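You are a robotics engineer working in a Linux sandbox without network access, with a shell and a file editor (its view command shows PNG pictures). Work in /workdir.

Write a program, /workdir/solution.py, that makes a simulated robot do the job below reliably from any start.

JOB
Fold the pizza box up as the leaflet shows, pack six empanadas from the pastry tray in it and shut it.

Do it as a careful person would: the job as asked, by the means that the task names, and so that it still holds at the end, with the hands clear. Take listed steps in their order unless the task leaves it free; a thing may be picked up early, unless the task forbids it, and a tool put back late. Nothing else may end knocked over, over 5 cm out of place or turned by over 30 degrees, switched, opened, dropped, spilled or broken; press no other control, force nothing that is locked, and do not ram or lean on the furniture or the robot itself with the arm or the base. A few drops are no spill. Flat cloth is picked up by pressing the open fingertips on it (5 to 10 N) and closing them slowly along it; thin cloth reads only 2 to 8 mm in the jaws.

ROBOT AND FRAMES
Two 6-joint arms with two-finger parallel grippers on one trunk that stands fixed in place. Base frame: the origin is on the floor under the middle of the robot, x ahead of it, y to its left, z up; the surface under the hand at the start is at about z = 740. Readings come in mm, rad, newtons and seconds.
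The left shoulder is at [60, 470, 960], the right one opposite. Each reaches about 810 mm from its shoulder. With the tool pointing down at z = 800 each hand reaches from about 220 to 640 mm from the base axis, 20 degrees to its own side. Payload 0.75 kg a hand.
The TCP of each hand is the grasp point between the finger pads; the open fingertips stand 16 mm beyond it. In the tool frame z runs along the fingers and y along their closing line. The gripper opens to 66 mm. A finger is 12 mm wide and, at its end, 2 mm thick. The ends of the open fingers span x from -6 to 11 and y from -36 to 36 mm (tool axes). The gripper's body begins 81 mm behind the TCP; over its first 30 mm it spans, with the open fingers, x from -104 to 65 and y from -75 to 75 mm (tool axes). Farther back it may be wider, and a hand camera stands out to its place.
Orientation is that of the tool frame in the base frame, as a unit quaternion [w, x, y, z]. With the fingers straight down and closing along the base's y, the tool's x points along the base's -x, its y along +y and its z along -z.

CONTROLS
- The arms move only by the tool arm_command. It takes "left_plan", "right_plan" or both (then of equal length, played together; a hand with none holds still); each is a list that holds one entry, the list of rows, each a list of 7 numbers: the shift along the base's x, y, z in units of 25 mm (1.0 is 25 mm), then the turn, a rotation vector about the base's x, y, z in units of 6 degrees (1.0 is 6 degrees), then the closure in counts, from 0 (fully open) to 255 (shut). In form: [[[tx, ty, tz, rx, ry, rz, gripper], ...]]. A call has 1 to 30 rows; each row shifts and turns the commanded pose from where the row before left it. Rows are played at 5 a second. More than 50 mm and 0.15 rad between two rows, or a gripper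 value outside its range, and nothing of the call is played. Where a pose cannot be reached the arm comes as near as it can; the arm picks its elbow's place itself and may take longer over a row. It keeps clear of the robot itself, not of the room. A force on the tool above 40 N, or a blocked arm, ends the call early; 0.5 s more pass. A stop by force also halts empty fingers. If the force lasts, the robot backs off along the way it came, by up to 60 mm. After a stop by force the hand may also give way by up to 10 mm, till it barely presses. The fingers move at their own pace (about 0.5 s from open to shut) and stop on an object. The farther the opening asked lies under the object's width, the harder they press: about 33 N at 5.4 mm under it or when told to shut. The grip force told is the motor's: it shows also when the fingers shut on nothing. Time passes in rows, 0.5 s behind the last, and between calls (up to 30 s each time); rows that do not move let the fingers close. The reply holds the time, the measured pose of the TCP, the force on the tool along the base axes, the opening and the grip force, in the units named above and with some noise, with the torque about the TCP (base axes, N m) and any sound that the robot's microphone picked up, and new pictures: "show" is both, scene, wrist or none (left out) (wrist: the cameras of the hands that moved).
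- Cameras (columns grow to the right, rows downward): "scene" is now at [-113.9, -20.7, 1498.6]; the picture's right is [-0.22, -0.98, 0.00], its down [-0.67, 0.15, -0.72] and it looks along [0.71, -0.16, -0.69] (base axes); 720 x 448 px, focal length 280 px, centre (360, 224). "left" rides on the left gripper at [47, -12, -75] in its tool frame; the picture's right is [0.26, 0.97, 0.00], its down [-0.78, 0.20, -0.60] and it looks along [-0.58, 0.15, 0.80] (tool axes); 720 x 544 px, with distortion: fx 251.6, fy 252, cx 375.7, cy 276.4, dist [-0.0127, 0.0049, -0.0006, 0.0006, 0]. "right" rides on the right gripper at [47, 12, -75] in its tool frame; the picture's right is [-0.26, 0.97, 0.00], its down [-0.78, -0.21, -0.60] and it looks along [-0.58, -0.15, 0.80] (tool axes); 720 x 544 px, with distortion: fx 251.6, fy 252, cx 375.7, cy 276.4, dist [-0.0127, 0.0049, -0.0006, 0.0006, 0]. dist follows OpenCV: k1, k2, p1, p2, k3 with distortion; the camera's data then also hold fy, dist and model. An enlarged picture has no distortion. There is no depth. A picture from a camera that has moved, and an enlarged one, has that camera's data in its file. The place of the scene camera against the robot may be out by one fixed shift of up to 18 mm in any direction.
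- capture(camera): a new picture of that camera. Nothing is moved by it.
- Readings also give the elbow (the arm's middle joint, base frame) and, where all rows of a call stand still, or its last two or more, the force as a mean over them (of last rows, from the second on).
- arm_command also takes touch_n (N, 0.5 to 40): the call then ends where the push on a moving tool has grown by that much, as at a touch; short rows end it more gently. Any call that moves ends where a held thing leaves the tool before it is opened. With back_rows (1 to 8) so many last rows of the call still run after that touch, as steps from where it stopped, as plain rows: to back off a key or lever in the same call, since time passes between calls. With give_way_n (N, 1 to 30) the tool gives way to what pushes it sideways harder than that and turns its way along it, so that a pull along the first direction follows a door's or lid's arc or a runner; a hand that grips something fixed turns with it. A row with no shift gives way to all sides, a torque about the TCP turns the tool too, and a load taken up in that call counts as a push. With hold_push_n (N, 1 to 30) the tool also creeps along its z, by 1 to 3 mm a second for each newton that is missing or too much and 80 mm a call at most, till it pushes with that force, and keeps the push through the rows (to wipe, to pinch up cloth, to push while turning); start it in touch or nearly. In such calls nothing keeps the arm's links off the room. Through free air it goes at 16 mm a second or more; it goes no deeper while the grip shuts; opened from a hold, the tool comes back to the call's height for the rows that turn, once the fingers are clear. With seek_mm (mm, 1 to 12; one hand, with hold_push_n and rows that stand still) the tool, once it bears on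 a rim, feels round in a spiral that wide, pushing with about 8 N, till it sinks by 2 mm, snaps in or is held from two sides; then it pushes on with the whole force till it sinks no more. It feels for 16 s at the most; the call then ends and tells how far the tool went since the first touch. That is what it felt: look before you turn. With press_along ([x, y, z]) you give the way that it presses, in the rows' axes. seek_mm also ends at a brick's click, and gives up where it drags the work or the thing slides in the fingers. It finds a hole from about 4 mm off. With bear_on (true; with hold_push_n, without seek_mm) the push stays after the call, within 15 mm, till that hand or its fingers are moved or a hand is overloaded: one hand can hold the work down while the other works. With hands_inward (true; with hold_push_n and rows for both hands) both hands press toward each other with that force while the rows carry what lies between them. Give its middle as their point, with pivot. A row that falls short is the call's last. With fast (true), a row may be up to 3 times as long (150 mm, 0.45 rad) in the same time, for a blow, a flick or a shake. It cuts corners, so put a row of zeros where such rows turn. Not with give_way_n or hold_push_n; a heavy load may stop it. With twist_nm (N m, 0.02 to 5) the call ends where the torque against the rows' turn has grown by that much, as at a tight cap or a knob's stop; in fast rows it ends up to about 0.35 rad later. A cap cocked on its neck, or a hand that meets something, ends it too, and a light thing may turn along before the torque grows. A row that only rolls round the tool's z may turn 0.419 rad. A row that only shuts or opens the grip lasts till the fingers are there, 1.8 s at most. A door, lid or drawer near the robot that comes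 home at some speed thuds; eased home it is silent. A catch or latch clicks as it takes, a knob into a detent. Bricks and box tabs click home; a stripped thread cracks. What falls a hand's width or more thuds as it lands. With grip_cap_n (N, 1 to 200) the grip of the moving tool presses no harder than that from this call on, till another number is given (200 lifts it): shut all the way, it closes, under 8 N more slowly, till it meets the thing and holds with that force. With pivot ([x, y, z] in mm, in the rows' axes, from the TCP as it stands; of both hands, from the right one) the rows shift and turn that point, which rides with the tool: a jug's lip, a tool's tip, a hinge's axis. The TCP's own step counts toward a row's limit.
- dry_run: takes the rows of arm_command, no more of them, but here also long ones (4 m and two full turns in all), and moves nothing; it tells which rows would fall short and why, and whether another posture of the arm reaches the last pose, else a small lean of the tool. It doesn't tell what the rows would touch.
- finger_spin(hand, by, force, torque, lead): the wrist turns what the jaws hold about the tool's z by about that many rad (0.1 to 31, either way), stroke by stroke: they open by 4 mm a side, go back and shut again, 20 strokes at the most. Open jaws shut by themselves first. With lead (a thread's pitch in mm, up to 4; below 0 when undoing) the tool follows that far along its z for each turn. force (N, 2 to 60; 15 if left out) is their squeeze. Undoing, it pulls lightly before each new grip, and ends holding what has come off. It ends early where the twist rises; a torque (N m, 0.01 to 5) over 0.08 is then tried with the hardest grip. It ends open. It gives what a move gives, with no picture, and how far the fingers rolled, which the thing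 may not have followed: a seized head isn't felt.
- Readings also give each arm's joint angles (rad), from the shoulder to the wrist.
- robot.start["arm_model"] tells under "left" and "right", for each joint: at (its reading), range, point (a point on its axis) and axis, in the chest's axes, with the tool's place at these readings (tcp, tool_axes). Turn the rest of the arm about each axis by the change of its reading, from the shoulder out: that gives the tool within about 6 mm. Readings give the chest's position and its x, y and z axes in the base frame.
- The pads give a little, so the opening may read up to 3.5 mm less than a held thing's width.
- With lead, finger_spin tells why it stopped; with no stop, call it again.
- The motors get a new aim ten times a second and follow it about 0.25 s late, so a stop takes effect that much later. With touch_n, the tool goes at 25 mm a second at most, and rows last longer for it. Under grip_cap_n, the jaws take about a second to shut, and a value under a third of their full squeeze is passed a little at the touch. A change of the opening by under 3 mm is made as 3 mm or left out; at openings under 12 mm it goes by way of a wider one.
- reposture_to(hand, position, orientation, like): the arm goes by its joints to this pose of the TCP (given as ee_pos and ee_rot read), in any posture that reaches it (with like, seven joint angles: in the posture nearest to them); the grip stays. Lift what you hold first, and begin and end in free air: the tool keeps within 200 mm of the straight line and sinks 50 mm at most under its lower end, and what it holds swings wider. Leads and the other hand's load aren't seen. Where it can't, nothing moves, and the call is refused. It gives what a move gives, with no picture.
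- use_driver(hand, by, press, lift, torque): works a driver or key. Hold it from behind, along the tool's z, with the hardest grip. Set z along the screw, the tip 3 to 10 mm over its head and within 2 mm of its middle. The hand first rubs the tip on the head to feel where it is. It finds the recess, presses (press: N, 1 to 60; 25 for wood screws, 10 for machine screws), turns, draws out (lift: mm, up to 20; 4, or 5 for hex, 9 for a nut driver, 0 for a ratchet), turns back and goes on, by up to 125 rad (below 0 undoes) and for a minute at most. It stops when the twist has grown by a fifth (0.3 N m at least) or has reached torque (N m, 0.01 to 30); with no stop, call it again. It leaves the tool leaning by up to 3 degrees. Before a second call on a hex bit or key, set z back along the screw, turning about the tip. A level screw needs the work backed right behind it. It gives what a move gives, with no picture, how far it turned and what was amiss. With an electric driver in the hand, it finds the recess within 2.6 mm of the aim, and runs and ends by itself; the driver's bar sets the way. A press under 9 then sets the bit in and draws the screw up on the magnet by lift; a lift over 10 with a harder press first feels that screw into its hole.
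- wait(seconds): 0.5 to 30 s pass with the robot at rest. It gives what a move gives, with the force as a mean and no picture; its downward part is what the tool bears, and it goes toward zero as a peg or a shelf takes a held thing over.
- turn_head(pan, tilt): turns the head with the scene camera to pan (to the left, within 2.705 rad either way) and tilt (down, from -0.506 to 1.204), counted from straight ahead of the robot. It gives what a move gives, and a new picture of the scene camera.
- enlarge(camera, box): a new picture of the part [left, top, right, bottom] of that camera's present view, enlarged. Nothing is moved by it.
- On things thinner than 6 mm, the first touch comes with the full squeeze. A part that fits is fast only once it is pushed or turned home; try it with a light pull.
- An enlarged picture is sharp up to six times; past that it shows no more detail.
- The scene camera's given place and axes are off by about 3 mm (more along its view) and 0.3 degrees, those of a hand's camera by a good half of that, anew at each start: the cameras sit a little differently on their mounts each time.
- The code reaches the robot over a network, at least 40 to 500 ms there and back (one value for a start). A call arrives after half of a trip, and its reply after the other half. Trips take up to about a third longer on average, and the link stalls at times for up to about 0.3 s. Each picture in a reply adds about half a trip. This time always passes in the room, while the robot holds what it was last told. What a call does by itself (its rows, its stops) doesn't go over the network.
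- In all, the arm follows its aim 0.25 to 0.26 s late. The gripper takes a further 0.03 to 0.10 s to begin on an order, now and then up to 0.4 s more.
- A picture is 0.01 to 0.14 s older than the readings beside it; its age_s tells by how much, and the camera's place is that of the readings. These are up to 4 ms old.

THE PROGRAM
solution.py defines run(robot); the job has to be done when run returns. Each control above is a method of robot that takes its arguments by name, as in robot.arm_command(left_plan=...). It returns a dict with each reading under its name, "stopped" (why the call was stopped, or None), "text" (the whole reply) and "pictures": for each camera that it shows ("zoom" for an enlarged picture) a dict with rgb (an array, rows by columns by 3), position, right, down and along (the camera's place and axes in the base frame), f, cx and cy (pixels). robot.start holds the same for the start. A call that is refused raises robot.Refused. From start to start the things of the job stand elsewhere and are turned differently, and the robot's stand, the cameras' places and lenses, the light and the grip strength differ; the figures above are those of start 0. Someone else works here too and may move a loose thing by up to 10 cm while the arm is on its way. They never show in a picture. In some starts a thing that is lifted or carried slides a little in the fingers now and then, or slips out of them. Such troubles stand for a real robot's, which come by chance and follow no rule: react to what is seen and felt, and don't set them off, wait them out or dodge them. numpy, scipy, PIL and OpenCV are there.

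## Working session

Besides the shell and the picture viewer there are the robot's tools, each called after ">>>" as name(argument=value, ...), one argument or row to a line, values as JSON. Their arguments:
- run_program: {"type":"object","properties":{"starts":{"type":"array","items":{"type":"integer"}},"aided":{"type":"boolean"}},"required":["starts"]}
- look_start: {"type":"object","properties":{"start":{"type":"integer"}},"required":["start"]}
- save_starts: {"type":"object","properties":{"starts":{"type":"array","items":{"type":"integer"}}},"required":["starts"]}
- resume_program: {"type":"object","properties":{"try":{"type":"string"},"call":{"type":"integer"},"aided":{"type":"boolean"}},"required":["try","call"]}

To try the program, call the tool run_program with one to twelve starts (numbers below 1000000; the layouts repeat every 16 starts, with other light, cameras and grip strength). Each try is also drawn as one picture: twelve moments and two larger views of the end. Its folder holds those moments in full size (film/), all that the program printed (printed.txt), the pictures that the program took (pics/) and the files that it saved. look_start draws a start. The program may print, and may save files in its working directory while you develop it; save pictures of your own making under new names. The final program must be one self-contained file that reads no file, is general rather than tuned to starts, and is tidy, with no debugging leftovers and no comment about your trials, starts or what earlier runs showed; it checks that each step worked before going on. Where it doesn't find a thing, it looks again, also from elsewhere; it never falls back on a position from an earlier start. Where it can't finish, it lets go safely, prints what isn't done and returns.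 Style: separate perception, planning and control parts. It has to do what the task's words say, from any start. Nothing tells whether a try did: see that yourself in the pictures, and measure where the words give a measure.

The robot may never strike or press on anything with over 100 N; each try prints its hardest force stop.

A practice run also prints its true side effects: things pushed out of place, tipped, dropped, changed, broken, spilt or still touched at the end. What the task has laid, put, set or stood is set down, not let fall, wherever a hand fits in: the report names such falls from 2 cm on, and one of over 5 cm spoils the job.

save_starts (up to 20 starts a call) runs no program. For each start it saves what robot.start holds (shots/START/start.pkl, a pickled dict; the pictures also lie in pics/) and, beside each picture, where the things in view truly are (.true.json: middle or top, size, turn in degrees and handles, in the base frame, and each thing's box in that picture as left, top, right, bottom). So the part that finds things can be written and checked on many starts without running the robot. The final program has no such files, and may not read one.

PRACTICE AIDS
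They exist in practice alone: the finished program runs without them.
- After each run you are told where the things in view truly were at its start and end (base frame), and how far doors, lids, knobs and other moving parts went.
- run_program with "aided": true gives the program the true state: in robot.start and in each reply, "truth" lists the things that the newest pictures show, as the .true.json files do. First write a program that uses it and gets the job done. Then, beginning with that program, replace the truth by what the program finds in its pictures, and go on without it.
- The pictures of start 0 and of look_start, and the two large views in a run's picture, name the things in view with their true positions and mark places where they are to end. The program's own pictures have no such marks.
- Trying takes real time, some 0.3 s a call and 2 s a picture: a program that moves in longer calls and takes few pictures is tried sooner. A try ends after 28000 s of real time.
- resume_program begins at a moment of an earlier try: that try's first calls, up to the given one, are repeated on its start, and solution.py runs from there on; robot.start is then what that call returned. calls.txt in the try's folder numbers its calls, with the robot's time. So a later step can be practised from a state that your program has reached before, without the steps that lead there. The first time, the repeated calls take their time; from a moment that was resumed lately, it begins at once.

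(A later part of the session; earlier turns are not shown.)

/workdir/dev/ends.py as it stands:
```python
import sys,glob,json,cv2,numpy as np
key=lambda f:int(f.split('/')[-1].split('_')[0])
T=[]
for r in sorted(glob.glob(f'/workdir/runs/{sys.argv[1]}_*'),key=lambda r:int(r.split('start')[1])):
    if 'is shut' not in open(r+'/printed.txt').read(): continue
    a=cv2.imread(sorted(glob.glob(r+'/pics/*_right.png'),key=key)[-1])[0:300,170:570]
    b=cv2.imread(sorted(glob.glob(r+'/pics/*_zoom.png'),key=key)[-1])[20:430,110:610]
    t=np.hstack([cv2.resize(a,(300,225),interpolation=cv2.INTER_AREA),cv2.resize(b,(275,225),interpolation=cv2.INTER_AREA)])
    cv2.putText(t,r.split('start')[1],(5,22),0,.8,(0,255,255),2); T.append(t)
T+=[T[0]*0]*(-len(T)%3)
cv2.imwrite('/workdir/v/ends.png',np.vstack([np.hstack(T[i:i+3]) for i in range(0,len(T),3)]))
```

>>> run_program(
  starts=[108,111,112,113,114,115,116,117,118,119,120,121],
)

```text
start 108: the program ran to its end; ended at 2895 s after 1241 calls; force stops 0; side effects: none; picture: runs/112_start108/film.png
truly, at the start (base frame, mm): pizza box middle [320.0, -305.0, 741.0], turned -171.0 degrees; empanada middle [403.0, 53.0, 758.0], turned -94.0 degrees; pizza box inside top [320.0, -307.0, 743.0], turned -171.0 degrees; empanada middle [320.0, 170.0, 758.0], turned -92.0 degrees; empanada middle [237.0, 54.0, 758.0], turned -93.0 degrees; empanada middle [320.0, 54.0, 758.0], turned -87.0 degrees; empanada middle [237.0, 170.0, 758.0], turned -86.0 degrees; empanada middle [403.0, 169.0, 758.0], turned -88.0 degrees; pastry tray middle [321.0, 112.0, 746.0], turned -90.0 degrees; pizza box left side middle [469.0, -281.0, 741.0], turned to 0.0 degrees (shut 90.0, open 0.0); pizza box left front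 ear middle [446.0, -145.0, 741.0], turned to 0.0 degrees (shut 90.0, open 0.0); pizza box front wall middle [298.0, -171.0, 741.0], turned to -0.0 degrees (shut 90.0, open 0.0); pizza box left back ear middle [491.0, -415.0, 741.0], turned to 0.0 degrees (shut 90.0, open 0.0); pizza box wall top middle [293.0, -143.0, 741.0], turned to -0.0 degrees (shut 90.0, open 0.0); pizza box leaflet middle [701.0, -227.0, 873.0], turned -96.0 degrees; pizza box inner wall middle [289.0, -116.0, 741.0], turned to 0.0 degrees (shut 90.0, open 0.0)
truly, at the end (base frame, mm): pizza box middle [414.0, -199.0, 741.0], turned 175.0 degrees; empanada middle [467.0, -144.0, 757.0], turned 175.0 degrees; empanada middle [362.0, -134.0, 757.0], turned 174.0 degrees
truly, parts that move: pizza box left side turns from 90 (shut) to 0 (open) degrees: 0 at the start, 0 to 145.9 on the way, 88.8 at the end; pizza box left front ear turns from 90 (shut) to 0 (open) degrees: 0 at the start, -27.1 to 148.7 on the way, 89.6 at the end; pizza box front wall turns from 90 (shut) to 0 (open) degrees: -0 at the start, -0.1 to 90.5 on the way, 89.5 at the end; pizza box left back ear turns from 90 (shut) to 0 (open) degrees: 0 at the start, -27.1 to 155.1 on the way, 90.3 at the end; pizza box wall top turns from 90 (shut) to 0 (open) degrees: -0 at the start, -0 to 101.5 on the way, 82 at the end; pizza box inner wall turns from 90 (shut) to 0 (open) degrees: 0 at the start, -1.2 to 109.2 on the way, 97.1 at the end; pizza box lid flap turns from 90 (shut) to 0 (open) degrees: 0 at the start, 0 to 109.8 on the way, 85.8 at the end; pizza box lid turns from 90 (shut) to 0 (open) degrees: 0 at the start, -2.8 to 94 on the way, 94 at the end
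The box is folded, holds six empanadas and is shut.

start 111: the program ran to its end; ended at 2167 s after 1017 calls; force stops 0; side effects: none; picture: runs/112_start111/film.png
truly, at the start (base frame, mm): pizza box middle [368.0, -260.0, 741.0], turned 168.0 degrees; empanada middle [444.0, 197.0, 758.0], turned -95.0 degrees; pizza box inside top [368.0, -261.0, 743.0], turned 168.0 degrees; empanada middle [347.0, 92.0, 758.0], turned -94.0 degrees; empanada middle [361.0, 207.0, 758.0], turned -99.0 degrees; empanada middle [279.0, 218.0, 758.0], turned -93.0 degrees; empanada middle [429.0, 82.0, 758.0], turned -101.0 degrees; empanada middle [264.0, 103.0, 758.0], turned -100.0 degrees; pizza box front wall middle [397.0, -126.0, 741.0], turned to -0.0 degrees (shut 90.0, open 0.0); pizza box right front ear middle [249.0, -93.0, 741.0], turned to 0.0 degrees (shut 90.0, open 0.0); pizza box wall top middle [402.0, -99.0, 741.0], turned to -0.0 degrees (shut 90.0, open 0.0); pizza box inner wall middle [408.0, -72.0, 741.0], turned to 0.0 degrees (shut 90.0, open 0.0); pastry tray middle [354.0, 150.0, 746.0], turned -97.0 degrees; pizza box right side middle [220.0, -228.0, 741.0], turned to 0.0 degrees (shut 90.0, open 0.0); pizza box left front ear middle [544.0, -157.0, 741.0], turned to 0.0 degrees (shut 90.0, open 0.0); pizza box left side middle [516.0, -291.0, 741.0], turned to 0.0 degrees (shut 90.0, open 0.0)
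truly, at the end (base frame, mm): pizza box middle [402.0, -200.0, 741.0], turned 178.0 degrees; empanada middle [454.0, -143.0, 757.0], turned 179.0 degrees; empanada middle [352.0, -138.0, 757.0], turned 177.0 degrees
truly, parts that move: pizza box front wall turns from 90 (shut) to 0 (open) degrees: -0 at the start, -0.1 to 90.5 on the way, 89.5 at the end; pizza box right front ear turns from 90 (shut) to 0 (open) degrees: 0 at the start, -26.7 to 148.3 on the way, 89.6 at the end; pizza box wall top turns from 90 (shut) to 0 (open) degrees: -0 at the start, -0 to 108.7 on the way, 82.9 at the end; pizza box inner wall turns from 90 (shut) to 0 (open) degrees: 0 at the start, -1.2 to 109.1 on the way, 96.6 at the end; pizza box right side turns from 90 (shut) to 0 (open) degrees: 0 at the start, 0 to 145.7 on the way, 91 at the end; pizza box left front ear turns from 90 (shut) to 0 (open) degrees: 0 at the start, -24.7 to 148.4 on the way, 89.6 at the end; pizza box left side turns from 90 (shut) to 0 (open) degrees: 0 at the start, 0 to 145 on the way, 90.9 at the end; pizza box left lid wing turns from 90 (shut) to 0 (open) degrees: 0 at the start, 0 to 158.6 on the way, 94.7 at the end
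The box is folded, holds six empanadas and is shut.

start 112: the program ran to its end; ended at 2401 s after 1204 calls; force stops 0; side effects: none; picture: runs/112_start112/film.png
truly, at the start (base frame, mm): pizza box middle [445.0, -273.0, 741.0], turned -159.0 degrees; empanada middle [450.0, 221.0, 758.0], turned -95.0 degrees; pizza box inside top [446.0, -274.0, 743.0], turned -159.0 degrees; empanada middle [360.0, 110.0, 758.0], turned -96.0 degrees; empanada middle [443.0, 105.0, 758.0], turned -90.0 degrees; empanada middle [367.0, 226.0, 758.0], turned -89.0 degrees; empanada middle [526.0, 101.0, 758.0], turned -97.0 degrees; empanada middle [532.0, 216.0, 758.0], turned -91.0 degrees; pastry tray middle [447.0, 163.0, 746.0], turned -93.0 degrees; pizza box inner wall middle [375.0, -95.0, 741.0], turned to 0.0 degrees (shut 90.0, open 0.0); pizza box wall top middle [385.0, -120.0, 741.0], turned to -0.0 degrees (shut 90.0, open 0.0); pizza box front wall middle [395.0, -146.0, 741.0], turned to -0.0 degrees (shut 90.0, open 0.0); pizza box right front ear middle [254.0, -200.0, 741.0], turned to 0.0 degrees (shut 90.0, open 0.0); pizza box left front ear middle [535.0, -90.0, 741.0], turned to 0.0 degrees (shut 90.0, open 0.0); pizza box right side middle [304.0, -328.0, 741.0], turned to 0.0 degrees (shut 90.0, open 0.0)
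truly, at the end (base frame, mm): pizza box middle [425.0, -214.0, 741.0], turned -180.0 degrees; empanada middle [480.0, -218.0, 757.0], turned 0.0 degrees; empanada middle [380.0, -219.0, 757.0], turned -2.0 degrees; empanada middle [480.0, -157.0, 757.0], turned -1.0 degrees; empanada middle [377.0, -156.0, 757.0], turned -2.0 degrees
truly, parts that move: pizza box inner wall turns from 90 (shut) to 0 (open) degrees: 0 at the start, -1.1 to 108.8 on the way, 97.2 at the end; pizza box wall top turns from 90 (shut) to 0 (open) degrees: -0 at the start, -0.1 to 117.1 on the way, 81.9 at the end; pizza box front wall turns from 90 (shut) to 0 (open) degrees: -0 at the start, -0.1 to 91.4 on the way, 89.5 at the end; pizza box right front ear turns from 90 (shut) to 0 (open) degrees: 0 at the start, -24.4 to 147.4 on the way, 89.6 at the end; pizza box left front ear turns from 90 (shut) to 0 (open) degrees: 0 at the start, -16.3 to 148.2 on the way, 89.6 at the end; pizza box right side turns from 90 (shut) to 0 (open) degrees: 0 at the start, 0 to 144.8 on the way, 89.9 at the end; pizza box back wall turns from 90 (shut) to 0 (open) degrees: -0 at the start, -0.3 to 91.1 on the way, 87.6 at the end; pizza box right back ear turns from 90 (shut) to 0 (open) degrees: 0 at the start, -24.3 to 153.6 on the way, 89.4 at the end
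The box is folded, holds six empanadas and is shut.

start 113: the program ran to its end; ended at 2465 s after 1184 calls; force stops 0; side effects: none; picture: runs/112_start113/film.png
truly, at the start (base frame, mm): pizza box middle [456.0, -303.0, 741.0], turned -180.0 degrees; empanada middle [372.0, 192.0, 758.0], turned 6.0 degrees; pizza box inside top [456.0, -304.0, 743.0], turned -180.0 degrees; empanada middle [377.0, 109.0, 758.0], turned 2.0 degrees; empanada middle [498.0, 33.0, 758.0], turned 1.0 degrees; empanada middle [488.0, 199.0, 758.0], turned 0.0 degrees; empanada middle [493.0, 116.0, 758.0], turned 7.0 degrees; empanada middle [382.0, 26.0, 758.0], turned 8.0 degrees; pizza box right front ear middle [304.0, -165.0, 741.0], turned to 0.0 degrees (shut 90.0, open 0.0); pizza box front wall middle [455.0, -166.0, 741.0], turned to -0.0 degrees (shut 90.0, open 0.0); pizza box wall top middle [455.0, -139.0, 741.0], turned to -0.0 degrees (shut 90.0, open 0.0); pizza box inner wall middle [455.0, -111.0, 741.0], turned to 0.0 degrees (shut 90.0, open 0.0); pizza box right side middle [304.0, -303.0, 741.0], turned to 0.0 degrees (shut 90.0, open 0.0); pastry tray middle [435.0, 113.0, 746.0], turned 4.0 degrees; pizza box left front ear middle [606.0, -165.0, 741.0], turned to 0.0 degrees (shut 90.0, open 0.0); pizza box left side middle [607.0, -303.0, 741.0], turned to 0.0 degrees (shut 90.0, open 0.0)
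truly, at the end (base frame, mm): pizza box middle [407.0, -219.0, 741.0], turned 179.0 degrees; empanada middle [460.0, -160.0, 757.0], turned 1.0 degrees; empanada middle [354.0, -160.0, 757.0], turned 1.0 degrees
truly, parts that move: pizza box right front ear turns from 90 (shut) to 0 (open) degrees: 0 at the start, -27.7 to 148.5 on the way, 89.6 at the end; pizza box front wall turns from 90 (shut) to 0 (open) degrees: -0 at the start, -0.1 to 90.8 on the way, 89.5 at the end; pizza box wall top turns from 90 (shut) to 0 (open) degrees: -0 at the start, -0 to 122.9 on the way, 83.5 at the end; pizza box inner wall turns from 90 (shut) to 0 (open) degrees: 0 at the start, -1 to 108.7 on the way, 95.6 at the end; pizza box right side turns from 90 (shut) to 0 (open) degrees: 0 at the start, 0 to 146 on the way, 90.7 at the end; pizza box left front ear turns from 90 (shut) to 0 (open) degrees: 0 at the start, -23.3 to 148.8 on the way, 89.6 at the end; pizza box left side turns from 90 (shut) to 0 (open) degrees: 0 at the start, 0 to 144.5 on the way, 90.8 at the end; pizza box lid turns from 90 (shut) to 0 (open) degrees: 0 at the start, -2.9 to 94.2 on the way, 94.2 at the end
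The box is folded, holds six empanadas and is shut.

start 114: the program ran to its end; ended at 2509 s after 1197 calls; force stops 5, the hardest at 49 N; side effects: none; picture: runs/112_start114/film.png
truly, at the start (base frame, mm): pizza box middle [302.0, -255.0, 741.0], turned -176.0 degrees; empanada middle [484.0, 204.0, 758.0], turned 76.0 degrees; pizza box inside top [302.0, -256.0, 743.0], turned -176.0 degrees; empanada middle [298.0, 124.0, 758.0], turned 81.0 degrees; empanada middle [380.0, 107.0, 758.0], turned 77.0 degrees; empanada middle [461.0, 91.0, 758.0], turned 83.0 degrees; empanada middle [321.0, 237.0, 758.0], turned 75.0 degrees; empanada middle [403.0, 221.0, 758.0], turned 82.0 degrees; pizza box front wall middle [292.0, -119.0, 741.0], turned to -0.0 degrees (shut 90.0, open 0.0); pizza box wall top middle [290.0, -91.0, 741.0], turned to -0.0 degrees (shut 90.0, open 0.0); pizza box inner wall middle [288.0, -64.0, 741.0], turned to 0.0 degrees (shut 90.0, open 0.0); pizza box left front ear middle [442.0, -106.0, 741.0], turned to 0.0 degrees (shut 90.0, open 0.0); pizza box left side middle [452.0, -243.0, 741.0], turned to 0.0 degrees (shut 90.0, open 0.0); pastry tray middle [391.0, 164.0, 746.0], turned 79.0 degrees; pizza box right side middle [151.0, -266.0, 741.0], turned to 0.0 degrees (shut 90.0, open 0.0); pizza box back wall middle [312.0, -391.0, 741.0], turned to -0.0 degrees (shut 90.0, open 0.0)
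truly, at the end (base frame, mm): pizza box middle [411.0, -212.0, 741.0], turned -178.0 degrees; empanada middle [460.0, -150.0, 757.0], turned 2.0 degrees; empanada middle [353.0, -155.0, 757.0], turned 5.0 degrees
truly, parts that move: pizza box front wall turns from 90 (shut) to 0 (open) degrees: -0 at the start, -0.1 to 90.7 on the way, 89.5 at the end; pizza box wall top turns from 90 (shut) to 0 (open) degrees: -0 at the start, -0 to 107 on the way, 82.5 at the end; pizza box inner wall turns from 90 (shut) to 0 (open) degrees: 0 at the start, -1.4 to 109.3 on the way, 96.5 at the end; pizza box left front ear turns from 90 (shut) to 0 (open) degrees: 0 at the start, -22.9 to 148.3 on the way, 89.6 at the end; pizza box left side turns from 90 (shut) to 0 (open) degrees: 0 at the start, 0 to 144.3 on the way, 90.7 at the end; pizza box right side turns from 90 (shut) to 0 (open) degrees: 0 at the start, 0 to 145.3 on the way, 90.9 at the end; pizza box back wall turns from 90 (shut) to 0 (open) degrees: -0 at the start, -0.2 to 91.3 on the way, 87.6 at the end; pizza box left lid wing turns from 90 (shut) to 0 (open) degrees: 0 at the start, 0 to 162.2 on the way, 94 at the end
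The box is folded, holds six empanadas and is shut.

start 115: the program ran to its end; ended at 2721 s after 1250 calls; force stops 6, the hardest at 58 N; side effects: none; picture: runs/112_start115/film.png
truly, at the start (base frame, mm): pizza box middle [447.0, -328.0, 741.0], turned -178.0 degrees; empanada middle [448.0, 58.0, 758.0], turned -75.0 degrees; pizza box inside top [447.0, -330.0, 743.0], turned -178.0 degrees; empanada middle [367.0, 41.0, 758.0], turned -81.0 degrees; empanada middle [529.0, 75.0, 758.0], turned -82.0 degrees; empanada middle [506.0, 189.0, 758.0], turned -76.0 degrees; empanada middle [343.0, 155.0, 758.0], turned -74.0 degrees; empanada middle [424.0, 172.0, 758.0], turned -80.0 degrees; pastry tray middle [437.0, 115.0, 746.0], turned -78.0 degrees; pizza box right front ear middle [291.0, -197.0, 741.0], turned to 0.0 degrees (shut 90.0, open 0.0); pizza box wall top middle [440.0, -164.0, 741.0], turned to -0.0 degrees (shut 90.0, open 0.0); pizza box inner wall middle [439.0, -137.0, 741.0], turned to 0.0 degrees (shut 90.0, open 0.0); pizza box front wall middle [442.0, -192.0, 741.0], turned to -0.0 degrees (shut 90.0, open 0.0); pizza box right side middle [296.0, -334.0, 741.0], turned to 0.0 degrees (shut 90.0, open 0.0); pizza box left front ear middle [592.0, -185.0, 741.0], turned to 0.0 degrees (shut 90.0, open 0.0); pizza box right back ear middle [302.0, -470.0, 741.0], turned to 0.0 degrees (shut 90.0, open 0.0)
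truly, at the end (base frame, mm): pizza box middle [417.0, -195.0, 741.0], turned 179.0 degrees; empanada middle [469.0, -139.0, 757.0], turned 180.0 degrees; empanada middle [366.0, -133.0, 757.0], turned 178.0 degrees
truly, parts that move: pizza box right front ear turns from 90 (shut) to 0 (open) degrees: 0 at the start, -39.7 to 148.5 on the way, 89.6 at the end; pizza box wall top turns from 90 (shut) to 0 (open) degrees: -0 at the start, -0 to 97.3 on the way, 80.9 at the end; pizza box inner wall turns from 90 (shut) to 0 (open) degrees: 0 at the start, -1 to 109.2 on the way, 98.1 at the end; pizza box front wall turns from 90 (shut) to 0 (open) degrees: -0 at the start, -0.1 to 90.5 on the way, 89.5 at the end; pizza box right side turns from 90 (shut) to 0 (open) degrees: 0 at the start, 0 to 149.1 on the way, 89.7 at the end; pizza box left front ear turns from 90 (shut) to 0 (open) degrees: 0 at the start, -25.1 to 148.9 on the way, 89.6 at the end; pizza box right back ear turns from 90 (shut) to 0 (open) degrees: 0 at the start, -39.7 to 154.6 on the way, 90.1 at the end; pizza box lid turns from 90 (shut) to 0 (open) degrees: 0 at the start, -3 to 94.1 on the way, 94.1 at the end
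The box is folded, holds six empanadas and is shut.

start 116: the program ran to its end; ended at 2939 s after 1291 calls; force stops 4, the hardest at 47 N; side effects: none; picture: runs/112_start116/film.png
truly, at the start (base frame, mm): pizza box middle [472.0, -325.0, 741.0], turned -169.0 degrees; empanada middle [582.0, 160.0, 758.0], turned -93.0 degrees; pizza box inside top [473.0, -327.0, 743.0], turned -169.0 degrees; empanada middle [500.0, 168.0, 758.0], turned -97.0 degrees; empanada middle [406.0, 60.0, 758.0], turned -98.0 degrees; empanada middle [489.0, 52.0, 758.0], turned -92.0 degrees; empanada middle [571.0, 44.0, 758.0], turned -99.0 degrees; empanada middle [417.0, 175.0, 758.0], turned -91.0 degrees; pastry tray middle [495.0, 110.0, 746.0], turned -95.0 degrees; pizza box front wall middle [446.0, -192.0, 741.0], turned to -0.0 degrees (shut 90.0, open 0.0); pizza box wall top middle [440.0, -164.0, 741.0], turned to -0.0 degrees (shut 90.0, open 0.0); pizza box right front ear middle [297.0, -220.0, 741.0], turned to 0.0 degrees (shut 90.0, open 0.0); pizza box inner wall middle [435.0, -138.0, 741.0], turned to 0.0 degrees (shut 90.0, open 0.0); pizza box right side middle [324.0, -355.0, 741.0], turned to 0.0 degrees (shut 90.0, open 0.0); pizza box left front ear middle [594.0, -161.0, 741.0], turned to 0.0 degrees (shut 90.0, open 0.0); pizza box left side middle [621.0, -296.0, 741.0], turned to 0.0 degrees (shut 90.0, open 0.0)
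truly, at the end (base frame, mm): pizza box middle [407.0, -207.0, 741.0], turned -179.0 degrees; empanada middle [456.0, -148.0, 757.0], turned -179.0 degrees; empanada middle [356.0, -148.0, 757.0], turned 1.0 degrees
truly, parts that move: pizza box front wall turns from 90 (shut) to 0 (open) degrees: -0 at the start, -0.1 to 90.7 on the way, 89.5 at the end; pizza box wall top turns from 90 (shut) to 0 (open) degrees: -0 at the start, -0.1 to 109.4 on the way, 81.9 at the end; pizza box right front ear turns from 90 (shut) to 0 (open) degrees: 0 at the start, -26.5 to 149 on the way, 89.6 at the end; pizza box inner wall turns from 90 (shut) to 0 (open) degrees: 0 at the start, -1 to 109.2 on the way, 97.2 at the end; pizza box right side turns from 90 (shut) to 0 (open) degrees: 0 at the start, 0 to 145.6 on the way, 90.6 at the end; pizza box left front ear turns from 90 (shut) to 0 (open) degrees: 0 at the start, -24.2 to 148.5 on the way, 89.6 at the end; pizza box left side turns from 90 (shut) to 0 (open) degrees: 0 at the start, 0 to 146.1 on the way, 90.6 at the end; pizza box right lid wing turns from 90 (shut) to 0 (open) degrees: 0 at the start, 0 to 161.3 on the way, 96.6 at the end
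The box is folded, holds six empanadas and is shut.

start 117: the program ran to its end; ended at 2789 s after 1166 calls; force stops 5, the hardest at 43 N; side effects: none; picture: runs/112_start117/film.png
truly, at the start (base frame, mm): pizza box middle [397.0, -354.0, 741.0], turned 180.0 degrees; empanada middle [448.0, -16.0, 758.0], turned -89.0 degrees; pizza box inside top [397.0, -356.0, 743.0], turned 180.0 degrees; empanada middle [531.0, -18.0, 758.0], turned -96.0 degrees; empanada middle [368.0, 102.0, 758.0], turned -88.0 degrees; empanada middle [365.0, -13.0, 758.0], turned -95.0 degrees; empanada middle [534.0, 98.0, 758.0], turned -90.0 degrees; empanada middle [451.0, 100.0, 758.0], turned -94.0 degrees; pizza box front wall middle [397.0, -218.0, 741.0], turned to -0.0 degrees (shut 90.0, open 0.0); pizza box wall top middle [397.0, -190.0, 741.0], turned to -0.0 degrees (shut 90.0, open 0.0); pizza box inner wall middle [397.0, -163.0, 741.0], turned to 0.0 degrees (shut 90.0, open 0.0); pizza box right front ear middle [246.0, -216.0, 741.0], turned to 0.0 degrees (shut 90.0, open 0.0); pizza box right side middle [245.0, -354.0, 741.0], turned to 0.0 degrees (shut 90.0, open 0.0); pastry tray middle [450.0, 42.0, 746.0], turned -92.0 degrees; pizza box left front ear middle [548.0, -217.0, 741.0], turned to 0.0 degrees (shut 90.0, open 0.0); pizza box left side middle [548.0, -355.0, 741.0], turned to 0.0 degrees (shut 90.0, open 0.0)
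truly, at the end (base frame, mm): pizza box middle [402.0, -234.0, 741.0], turned 180.0 degrees; empanada middle [453.0, -235.0, 757.0], turned 179.0 degrees; empanada middle [354.0, -235.0, 757.0], turned -1.0 degrees; empanada middle [454.0, -174.0, 757.0], turned 179.0 degrees; empanada middle [353.0, -172.0, 757.0], turned 0.0 degrees
truly, parts that move: pizza box front wall turns from 90 (shut) to 0 (open) degrees: -0 at the start, -0.1 to 90.5 on the way, 89.5 at the end; pizza box wall top turns from 90 (shut) to 0 (open) degrees: -0 at the start, -0 to 108.5 on the way, 83.1 at the end; pizza box inner wall turns from 90 (shut) to 0 (open) degrees: 0 at the start, -1.2 to 108.8 on the way, 96 at the end; pizza box right front ear turns from 90 (shut) to 0 (open) degrees: 0 at the start, -19.7 to 148.1 on the way, 89.6 at the end; pizza box right side turns from 90 (shut) to 0 (open) degrees: 0 at the start, 0 to 143.1 on the way, 90.6 at the end; pizza box left front ear turns from 90 (shut) to 0 (open) degrees: 0 at the start, -27.9 to 148.4 on the way, 89.6 at the end; pizza box left side turns from 90 (shut) to 0 (open) degrees: 0 at the start, 0 to 146.5 on the way, 90.6 at the end; pizza box right lid wing turns from 90 (shut) to 0 (open) degrees: 0 at the start, 0 to 161 on the way, 96.1 at the end
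The box is folded, holds six empanadas and is shut.

start 118: the program ran to its end; ended at 2475 s after 1018 calls; force stops 0; side effects: none; picture: runs/112_start118/film.png
truly, at the start (base frame, mm): pizza box middle [403.0, -372.0, 741.0], turned -178.0 degrees; empanada middle [327.0, -11.0, 758.0], turned -92.0 degrees; pizza box inside top [403.0, -374.0, 743.0], turned -178.0 degrees; empanada middle [421.0, 96.0, 758.0], turned -93.0 degrees; empanada middle [256.0, 112.0, 758.0], turned -91.0 degrees; empanada middle [410.0, -19.0, 758.0], turned -99.0 degrees; empanada middle [338.0, 104.0, 758.0], turned -97.0 degrees; empanada middle [245.0, -3.0, 758.0], turned -98.0 degrees; pizza box front wall middle [398.0, -236.0, 741.0], turned to -0.0 degrees (shut 90.0, open 0.0); pizza box wall top middle [397.0, -208.0, 741.0], turned to -0.0 degrees (shut 90.0, open 0.0); pizza box inner wall middle [396.0, -181.0, 741.0], turned to 0.0 degrees (shut 90.0, open 0.0); pizza box left front ear middle [549.0, -230.0, 741.0], turned to 0.0 degrees (shut 90.0, open 0.0); pizza box left side middle [554.0, -367.0, 741.0], turned to 0.0 degrees (shut 90.0, open 0.0); pastry tray middle [333.0, 46.0, 746.0], turned -95.0 degrees; pizza box right front ear middle [247.0, -240.0, 741.0], turned to 0.0 degrees (shut 90.0, open 0.0); pizza box right side middle [251.0, -378.0, 741.0], turned to 0.0 degrees (shut 90.0, open 0.0)
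truly, at the end (base frame, mm): pizza box middle [412.0, -206.0, 741.0], turned 179.0 degrees; empanada middle [462.0, -148.0, 757.0], turned 179.0 degrees; empanada middle [362.0, -143.0, 757.0], turned 178.0 degrees
truly, parts that move: pizza box front wall turns from 90 (shut) to 0 (open) degrees: -0 at the start, -0.1 to 91.3 on the way, 89.5 at the end; pizza box wall top turns from 90 (shut) to 0 (open) degrees: -0 at the start, -0 to 97.5 on the way, 82 at the end; pizza box inner wall turns from 90 (shut) to 0 (open) degrees: 0 at the start, -0.1 to 109.3 on the way, 97.1 at the end; pizza box left front ear turns from 90 (shut) to 0 (open) degrees: 0 at the start, -20.2 to 148 on the way, 89.6 at the end; pizza box left side turns from 90 (shut) to 0 (open) degrees: 0 at the start, 0 to 143.1 on the way, 89.4 at the end; pizza box right front ear turns from 90 (shut) to 0 (open) degrees: 0 at the start, -37.1 to 148.6 on the way, 89.6 at the end; pizza box right side turns from 90 (shut) to 0 (open) degrees: 0 at the start, 0 to 148.7 on the way, 90.1 at the end; pizza box right lid wing turns from 90 (shut) to 0 (open) degrees: 0 at the start, 0 to 162.5 on the way, 93.7 at the end
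The box is folded, holds six empanadas and is shut.

start 119: the program ran to its end; ended at 2332 s after 1084 calls; force stops 1, the hardest at 44 N; side effects: none; picture: runs/112_start119/film.png
truly, at the start (base frame, mm): pizza box middle [409.0, -211.0, 741.0], turned 172.0 degrees; empanada middle [394.0, 256.0, 758.0], turned -90.0 degrees; pizza box inside top [409.0, -213.0, 743.0], turned 172.0 degrees; empanada middle [481.0, 143.0, 758.0], turned -92.0 degrees; empanada middle [476.0, 259.0, 758.0], turned -86.0 degrees; empanada middle [398.0, 140.0, 758.0], turned -85.0 degrees; empanada middle [315.0, 137.0, 758.0], turned -91.0 degrees; empanada middle [311.0, 253.0, 758.0], turned -84.0 degrees; pizza box right front ear middle [278.0, -55.0, 741.0], turned to 0.0 degrees (shut 90.0, open 0.0); pizza box front wall middle [427.0, -76.0, 741.0], turned to -0.0 degrees (shut 90.0, open 0.0); pizza box wall top middle [431.0, -48.0, 741.0], turned to -0.0 degrees (shut 90.0, open 0.0); pizza box right side middle [259.0, -191.0, 741.0], turned to 0.0 degrees (shut 90.0, open 0.0); pizza box inner wall middle [434.0, -21.0, 741.0], turned to 0.0 degrees (shut 90.0, open 0.0); pastry tray middle [396.0, 198.0, 746.0], turned -88.0 degrees; pizza box left front ear middle [577.0, -95.0, 741.0], turned to 0.0 degrees (shut 90.0, open 0.0); pizza box right back ear middle [241.0, -326.0, 741.0], turned to 0.0 degrees (shut 90.0, open 0.0)
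truly, at the end (base frame, mm): pizza box middle [406.0, -213.0, 741.0], turned 178.0 degrees; empanada middle [463.0, -158.0, 757.0], turned -2.0 degrees; empanada middle [358.0, -154.0, 757.0], turned -1.0 degrees
truly, parts that move: pizza box right front ear turns from 90 (shut) to 0 (open) degrees: 0 at the start, -26.3 to 148.5 on the way, 89.6 at the end; pizza box front wall turns from 90 (shut) to 0 (open) degrees: -0 at the start, -0.1 to 91.6 on the way, 89.5 at the end; pizza box wall top turns from 90 (shut) to 0 (open) degrees: -0 at the start, -0 to 110.1 on the way, 83.3 at the end; pizza box right side turns from 90 (shut) to 0 (open) degrees: 0 at the start, 0 to 145.5 on the way, 90.8 at the end; pizza box inner wall turns from 90 (shut) to 0 (open) degrees: 0 at the start, -1.1 to 107.4 on the way, 95.8 at the end; pizza box left front ear turns from 90 (shut) to 0 (open) degrees: 0 at the start, -18.2 to 148 on the way, 89.6 at the end; pizza box right back ear turns from 90 (shut) to 0 (open) degrees: 0 at the start, -26.3 to 154.3 on the way, 109.1 at the end; pizza box left lid wing turns from 90 (shut) to 0 (open) degrees: 0 at the start, 0 to 160.7 on the way, 96 at the end
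The box is folded, holds six empanadas and is shut.

start 120: the program ran to its end; ended at 2816 s after 1107 calls; force stops 5, the hardest at 52 N; side effects: none; picture: runs/112_start120/film.png
truly, at the start (base frame, mm): pizza box middle [361.0, -353.0, 741.0], turned -178.0 degrees; empanada middle [468.0, 103.0, 758.0], turned -85.0 degrees; pizza box inside top [361.0, -354.0, 743.0], turned -178.0 degrees; empanada middle [392.0, -17.0, 758.0], turned -84.0 degrees; empanada middle [303.0, 94.0, 758.0], turned -83.0 degrees; empanada middle [385.0, 98.0, 758.0], turned -89.0 degrees; empanada middle [475.0, -13.0, 758.0], turned -91.0 degrees; empanada middle [309.0, -22.0, 758.0], turned -90.0 degrees; pizza box front wall middle [356.0, -217.0, 741.0], turned to -0.0 degrees (shut 90.0, open 0.0); pizza box wall top middle [355.0, -189.0, 741.0], turned to -0.0 degrees (shut 90.0, open 0.0); pizza box inner wall middle [354.0, -161.0, 741.0], turned to 0.0 degrees (shut 90.0, open 0.0); pizza box left front ear middle [507.0, -210.0, 741.0], turned to 0.0 degrees (shut 90.0, open 0.0); pizza box left side middle [512.0, -347.0, 741.0], turned to 0.0 degrees (shut 90.0, open 0.0); pastry tray middle [389.0, 41.0, 746.0], turned -87.0 degrees; pizza box right front ear middle [205.0, -221.0, 741.0], turned to 0.0 degrees (shut 90.0, open 0.0); pizza box right side middle [210.0, -358.0, 741.0], turned to 0.0 degrees (shut 90.0, open 0.0)
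truly, at the end (base frame, mm): pizza box middle [410.0, -210.0, 741.0], turned 178.0 degrees; empanada middle [467.0, -154.0, 757.0], turned -1.0 degrees; empanada middle [356.0, -152.0, 757.0], turned 180.0 degrees
truly, parts that move: pizza box front wall turns from 90 (shut) to 0 (open) degrees: -0 at the start, -0.1 to 91.4 on the way, 89.5 at the end; pizza box wall top turns from 90 (shut) to 0 (open) degrees: -0 at the start, -0 to 98.2 on the way, 81.5 at the end; pizza box inner wall turns from 90 (shut) to 0 (open) degrees: 0 at the start, 0 to 108.1 on the way, 97.6 at the end; pizza box left front ear turns from 90 (shut) to 0 (open) degrees: 0 at the start, -22.5 to 148.6 on the way, 89.6 at the end; pizza box left side turns from 90 (shut) to 0 (open) degrees: 0 at the start, 0 to 144.2 on the way, 89.7 at the end; pizza box right front ear turns from 90 (shut) to 0 (open) degrees: 0 at the start, -33.2 to 148.9 on the way, 89.6 at the end; pizza box right side turns from 90 (shut) to 0 (open) degrees: 0 at the start, 0 to 147.8 on the way, 90 at the end; pizza box lid flap turns from 90 (shut) to 0 (open) degrees: 0 at the start, 0 to 108.3 on the way, 85.6 at the end
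The box is folded, holds six empanadas and is shut.

start 121: the program ran to its end; ended at 2311 s after 1100 calls; force stops 0; side effects: none; picture: runs/112_start121/film.png
truly, at the start (base frame, mm): pizza box middle [373.0, -314.0, 741.0], turned 172.0 degrees; empanada middle [408.0, 30.0, 758.0], turned -97.0 degrees; pizza box inside top [373.0, -315.0, 743.0], turned 172.0 degrees; empanada middle [414.0, 146.0, 758.0], turned -91.0 degrees; empanada middle [248.0, 155.0, 758.0], turned -89.0 degrees; empanada middle [325.0, 34.0, 758.0], turned -90.0 degrees; empanada middle [331.0, 150.0, 758.0], turned -95.0 degrees; empanada middle [242.0, 39.0, 758.0], turned -96.0 degrees; pastry tray middle [328.0, 92.0, 746.0], turned -93.0 degrees; pizza box inner wall middle [400.0, -124.0, 741.0], turned to 0.0 degrees (shut 90.0, open 0.0); pizza box front wall middle [392.0, -179.0, 741.0], turned to -0.0 degrees (shut 90.0, open 0.0); pizza box wall top middle [396.0, -151.0, 741.0], turned to -0.0 degrees (shut 90.0, open 0.0); pizza box left side middle [523.0, -335.0, 741.0], turned to 0.0 degrees (shut 90.0, open 0.0); pizza box left front ear middle [542.0, -198.0, 741.0], turned to 0.0 degrees (shut 90.0, open 0.0); pizza box right front ear middle [243.0, -157.0, 741.0], turned to 0.0 degrees (shut 90.0, open 0.0); pizza box right side middle [224.0, -293.0, 741.0], turned to 0.0 degrees (shut 90.0, open 0.0)
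truly, at the end (base frame, mm): pizza box middle [421.0, -207.0, 741.0], turned 176.0 degrees; empanada middle [475.0, -151.0, 757.0], turned 175.0 degrees; empanada middle [375.0, -143.0, 757.0], turned 176.0 degrees
truly, parts that move: pizza box inner wall turns from 90 (shut) to 0 (open) degrees: 0 at the start, -1.1 to 109.3 on the way, 97.5 at the end; pizza box front wall turns from 90 (shut) to 0 (open) degrees: -0 at the start, -0.1 to 90.6 on the way, 89.5 at the end; pizza box wall top turns from 90 (shut) to 0 (open) degrees: -0 at the start, -0 to 97.9 on the way, 81.6 at the end; pizza box left side turns from 90 (shut) to 0 (open) degrees: 0 at the start, 0 to 143.3 on the way, 89.5 at the end; pizza box left front ear turns from 90 (shut) to 0 (open) degrees: 0 at the start, -20.2 to 149 on the way, 89.6 at the end; pizza box right front ear turns from 90 (shut) to 0 (open) degrees: 0 at the start, -27.9 to 148.6 on the way, 89.6 at the end; pizza box right side turns from 90 (shut) to 0 (open) degrees: 0 at the start, 0 to 146.6 on the way, 89.9 at the end; pizza box lid flap turns from 90 (shut) to 0 (open) degrees: 0 at the start, 0 to 109 on the way, 86 at the end
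The box is folded, holds six empanadas and is shut.
```

```bash
cd /workdir && rm -rf src_112 && cp -r src src_112 && cp solution.py solution_112.py.bak && python3 dev/ends.py 112 && for d in runs/112_start*; do echo "== $d"; cat $d/printed.txt | tail -8; done
```

```text
== runs/112_start108
The box is folded, holds six empanadas and is shut.
== runs/112_start111
The box is folded, holds six empanadas and is shut.
== runs/112_start112
The box is folded, holds six empanadas and is shut.
== runs/112_start113
The box is folded, holds six empanadas and is shut.
== runs/112_start114
The box is folded, holds six empanadas and is shut.
== runs/112_start115
The box is folded, holds six empanadas and is shut.
== runs/112_start116
The box is folded, holds six empanadas and is shut.
== runs/112_start117
The box is folded, holds six empanadas and is shut.
== runs/112_start118
The box is folded, holds six empanadas and is shut.
== runs/112_start119
The box is folded, holds six empanadas and is shut.
== runs/112_start120
The box is folded, holds six empanadas and is shut.
== runs/112_start121
The box is folded, holds six empanadas and is shut.
```

View /workdir/v/ends.png

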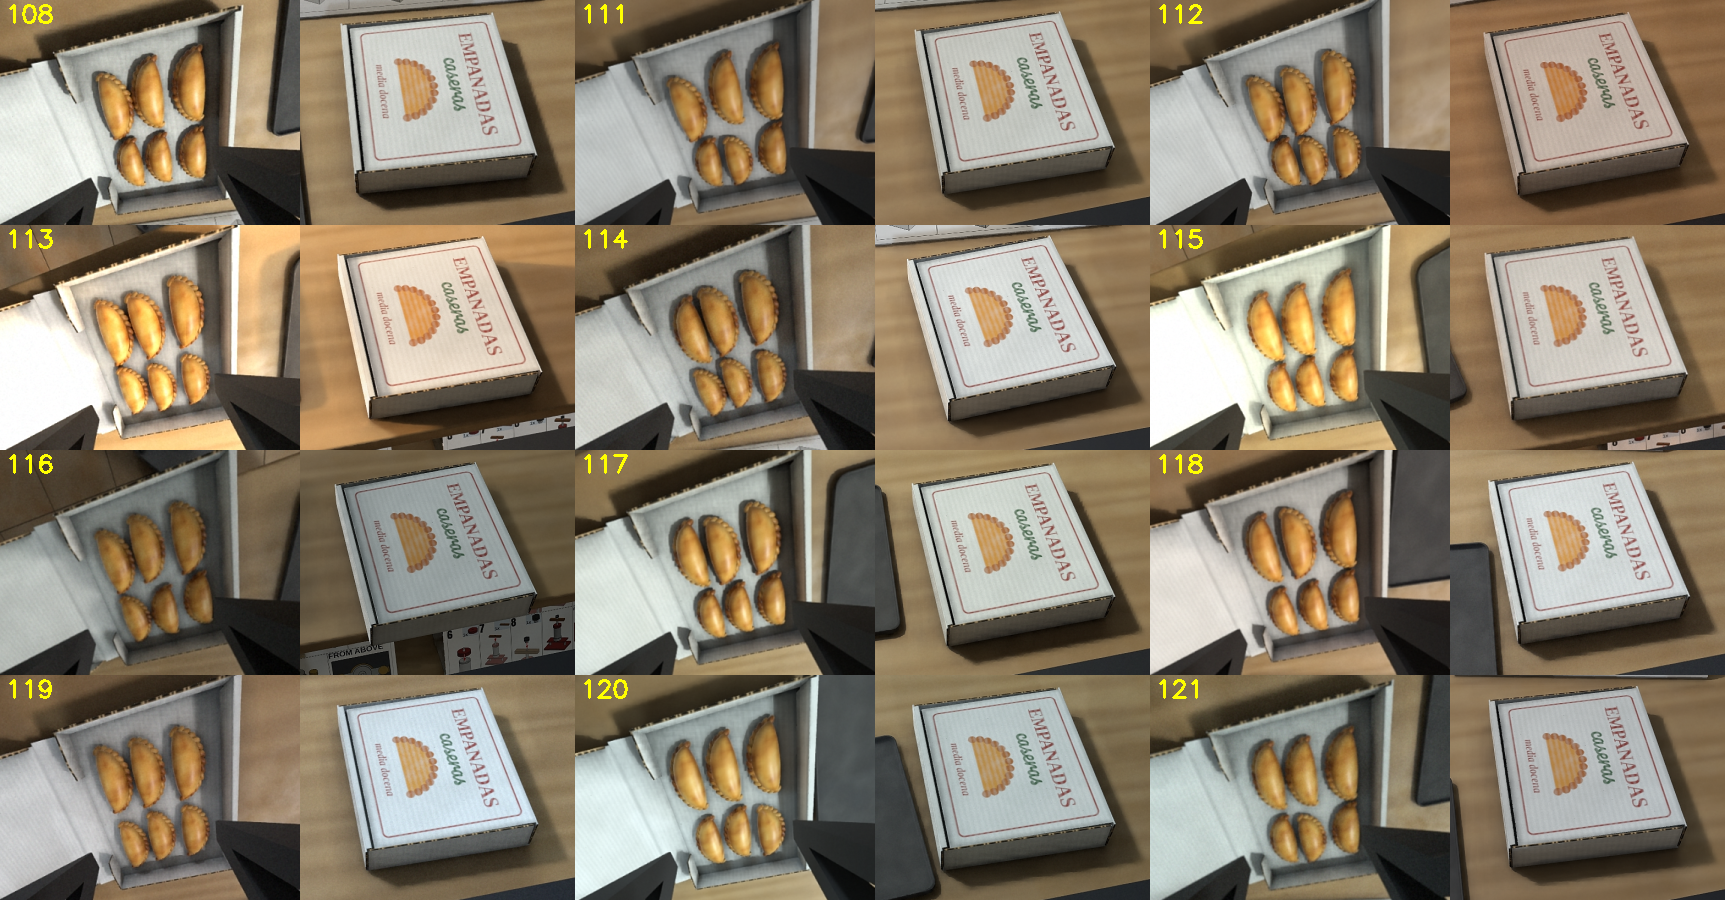

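```bash
cd /workdir && ls runs/112_start119 runs/112_start119/film | head -40; head -5 runs/112_start119/calls.txt | cut -c1-250; for d in runs/112_start*; do echo "== $d"; grep -v -i "stopped: none" $d/calls.txt | sed -E 's/^[0-9]+[^a-z]*//' | grep -i -E "left the|slip|lost|leaves|drop|thud" | cut -c1-160 | sort | uniq -c | head -5; done; ls dev | tr '\n' ' ' | cut -c1-1500
```

```text
runs/112_start119:
calls.txt
film
film.png
pics
printed.txt
solution.py

runs/112_start119/film:
00_0s.png
01_52s.png
02_111s.png
03_187s.png
04_311s.png
05_505s.png
06_826s.png
07_1021s.png
08_1262s.png
09_1561s.png
10_1926s.png
11_2332s.png
1 1.1 s arm_command
2 7.8 s arm_command
3 12.7 s arm_command
4 13.8 s arm_command
5 20.5 s arm_command
== runs/112_start108
== runs/112_start111
== runs/112_start112
== runs/112_start113
== runs/112_start114
== runs/112_start115
== runs/112_start116
== runs/112_start117
== runs/112_start118
== runs/112_start119
== runs/112_start120
== runs/112_start121
_a.py base.py brief.py build.sh c1.py c2.py c3.py c4.py cal2.py cal3.npy cal3.py crop.py ctl.py data.py e1.py e10.py e11.py e12.py e13.py e14.py e15.py e16.py e17.py e18.py e19.py e2.py e20.py e21.py e22.py e23.py e24.py e25.py e26.py e27.py e28.py e29.py e3.py e30.py e31.py e32.py e33.py e34.py e35.py e36.py e37.py e38.py e39.py e4.py e40.py e41.py e42.py e43.py e5.py e6.py e7.py e8.py e9.py ed.py ends.py ev.py ev2.py fe.py flat.py fu.py fw.py g1.py g2.py harness.py ik9.py jumps.py k1.py kin.py lg.py mk.sh o.py pk.py q1.py q2.py q3.py q4.py q5.py q6.py r1.py r2.py r3.py rp.py s.sh sh.py sheet.py show.sh sk.py sm.py src_ctx11 t.sh t1.py t10.py t11.py t110.py t110b.py t110c.py t111.py t111b.py t2.py t3.py t4.py t5.py t6.py t7.py t8.py t9.py t_.py top.py tr2.py tr3.py util.py wb1.py wb2.py wb3.py wb4.py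 wrap.py x1.py x10.py x11.py x2.py x3.py x4.py x5.py x6.py x7.py x8.py x9.py y1.py y2.py z1.py z2.py 
```

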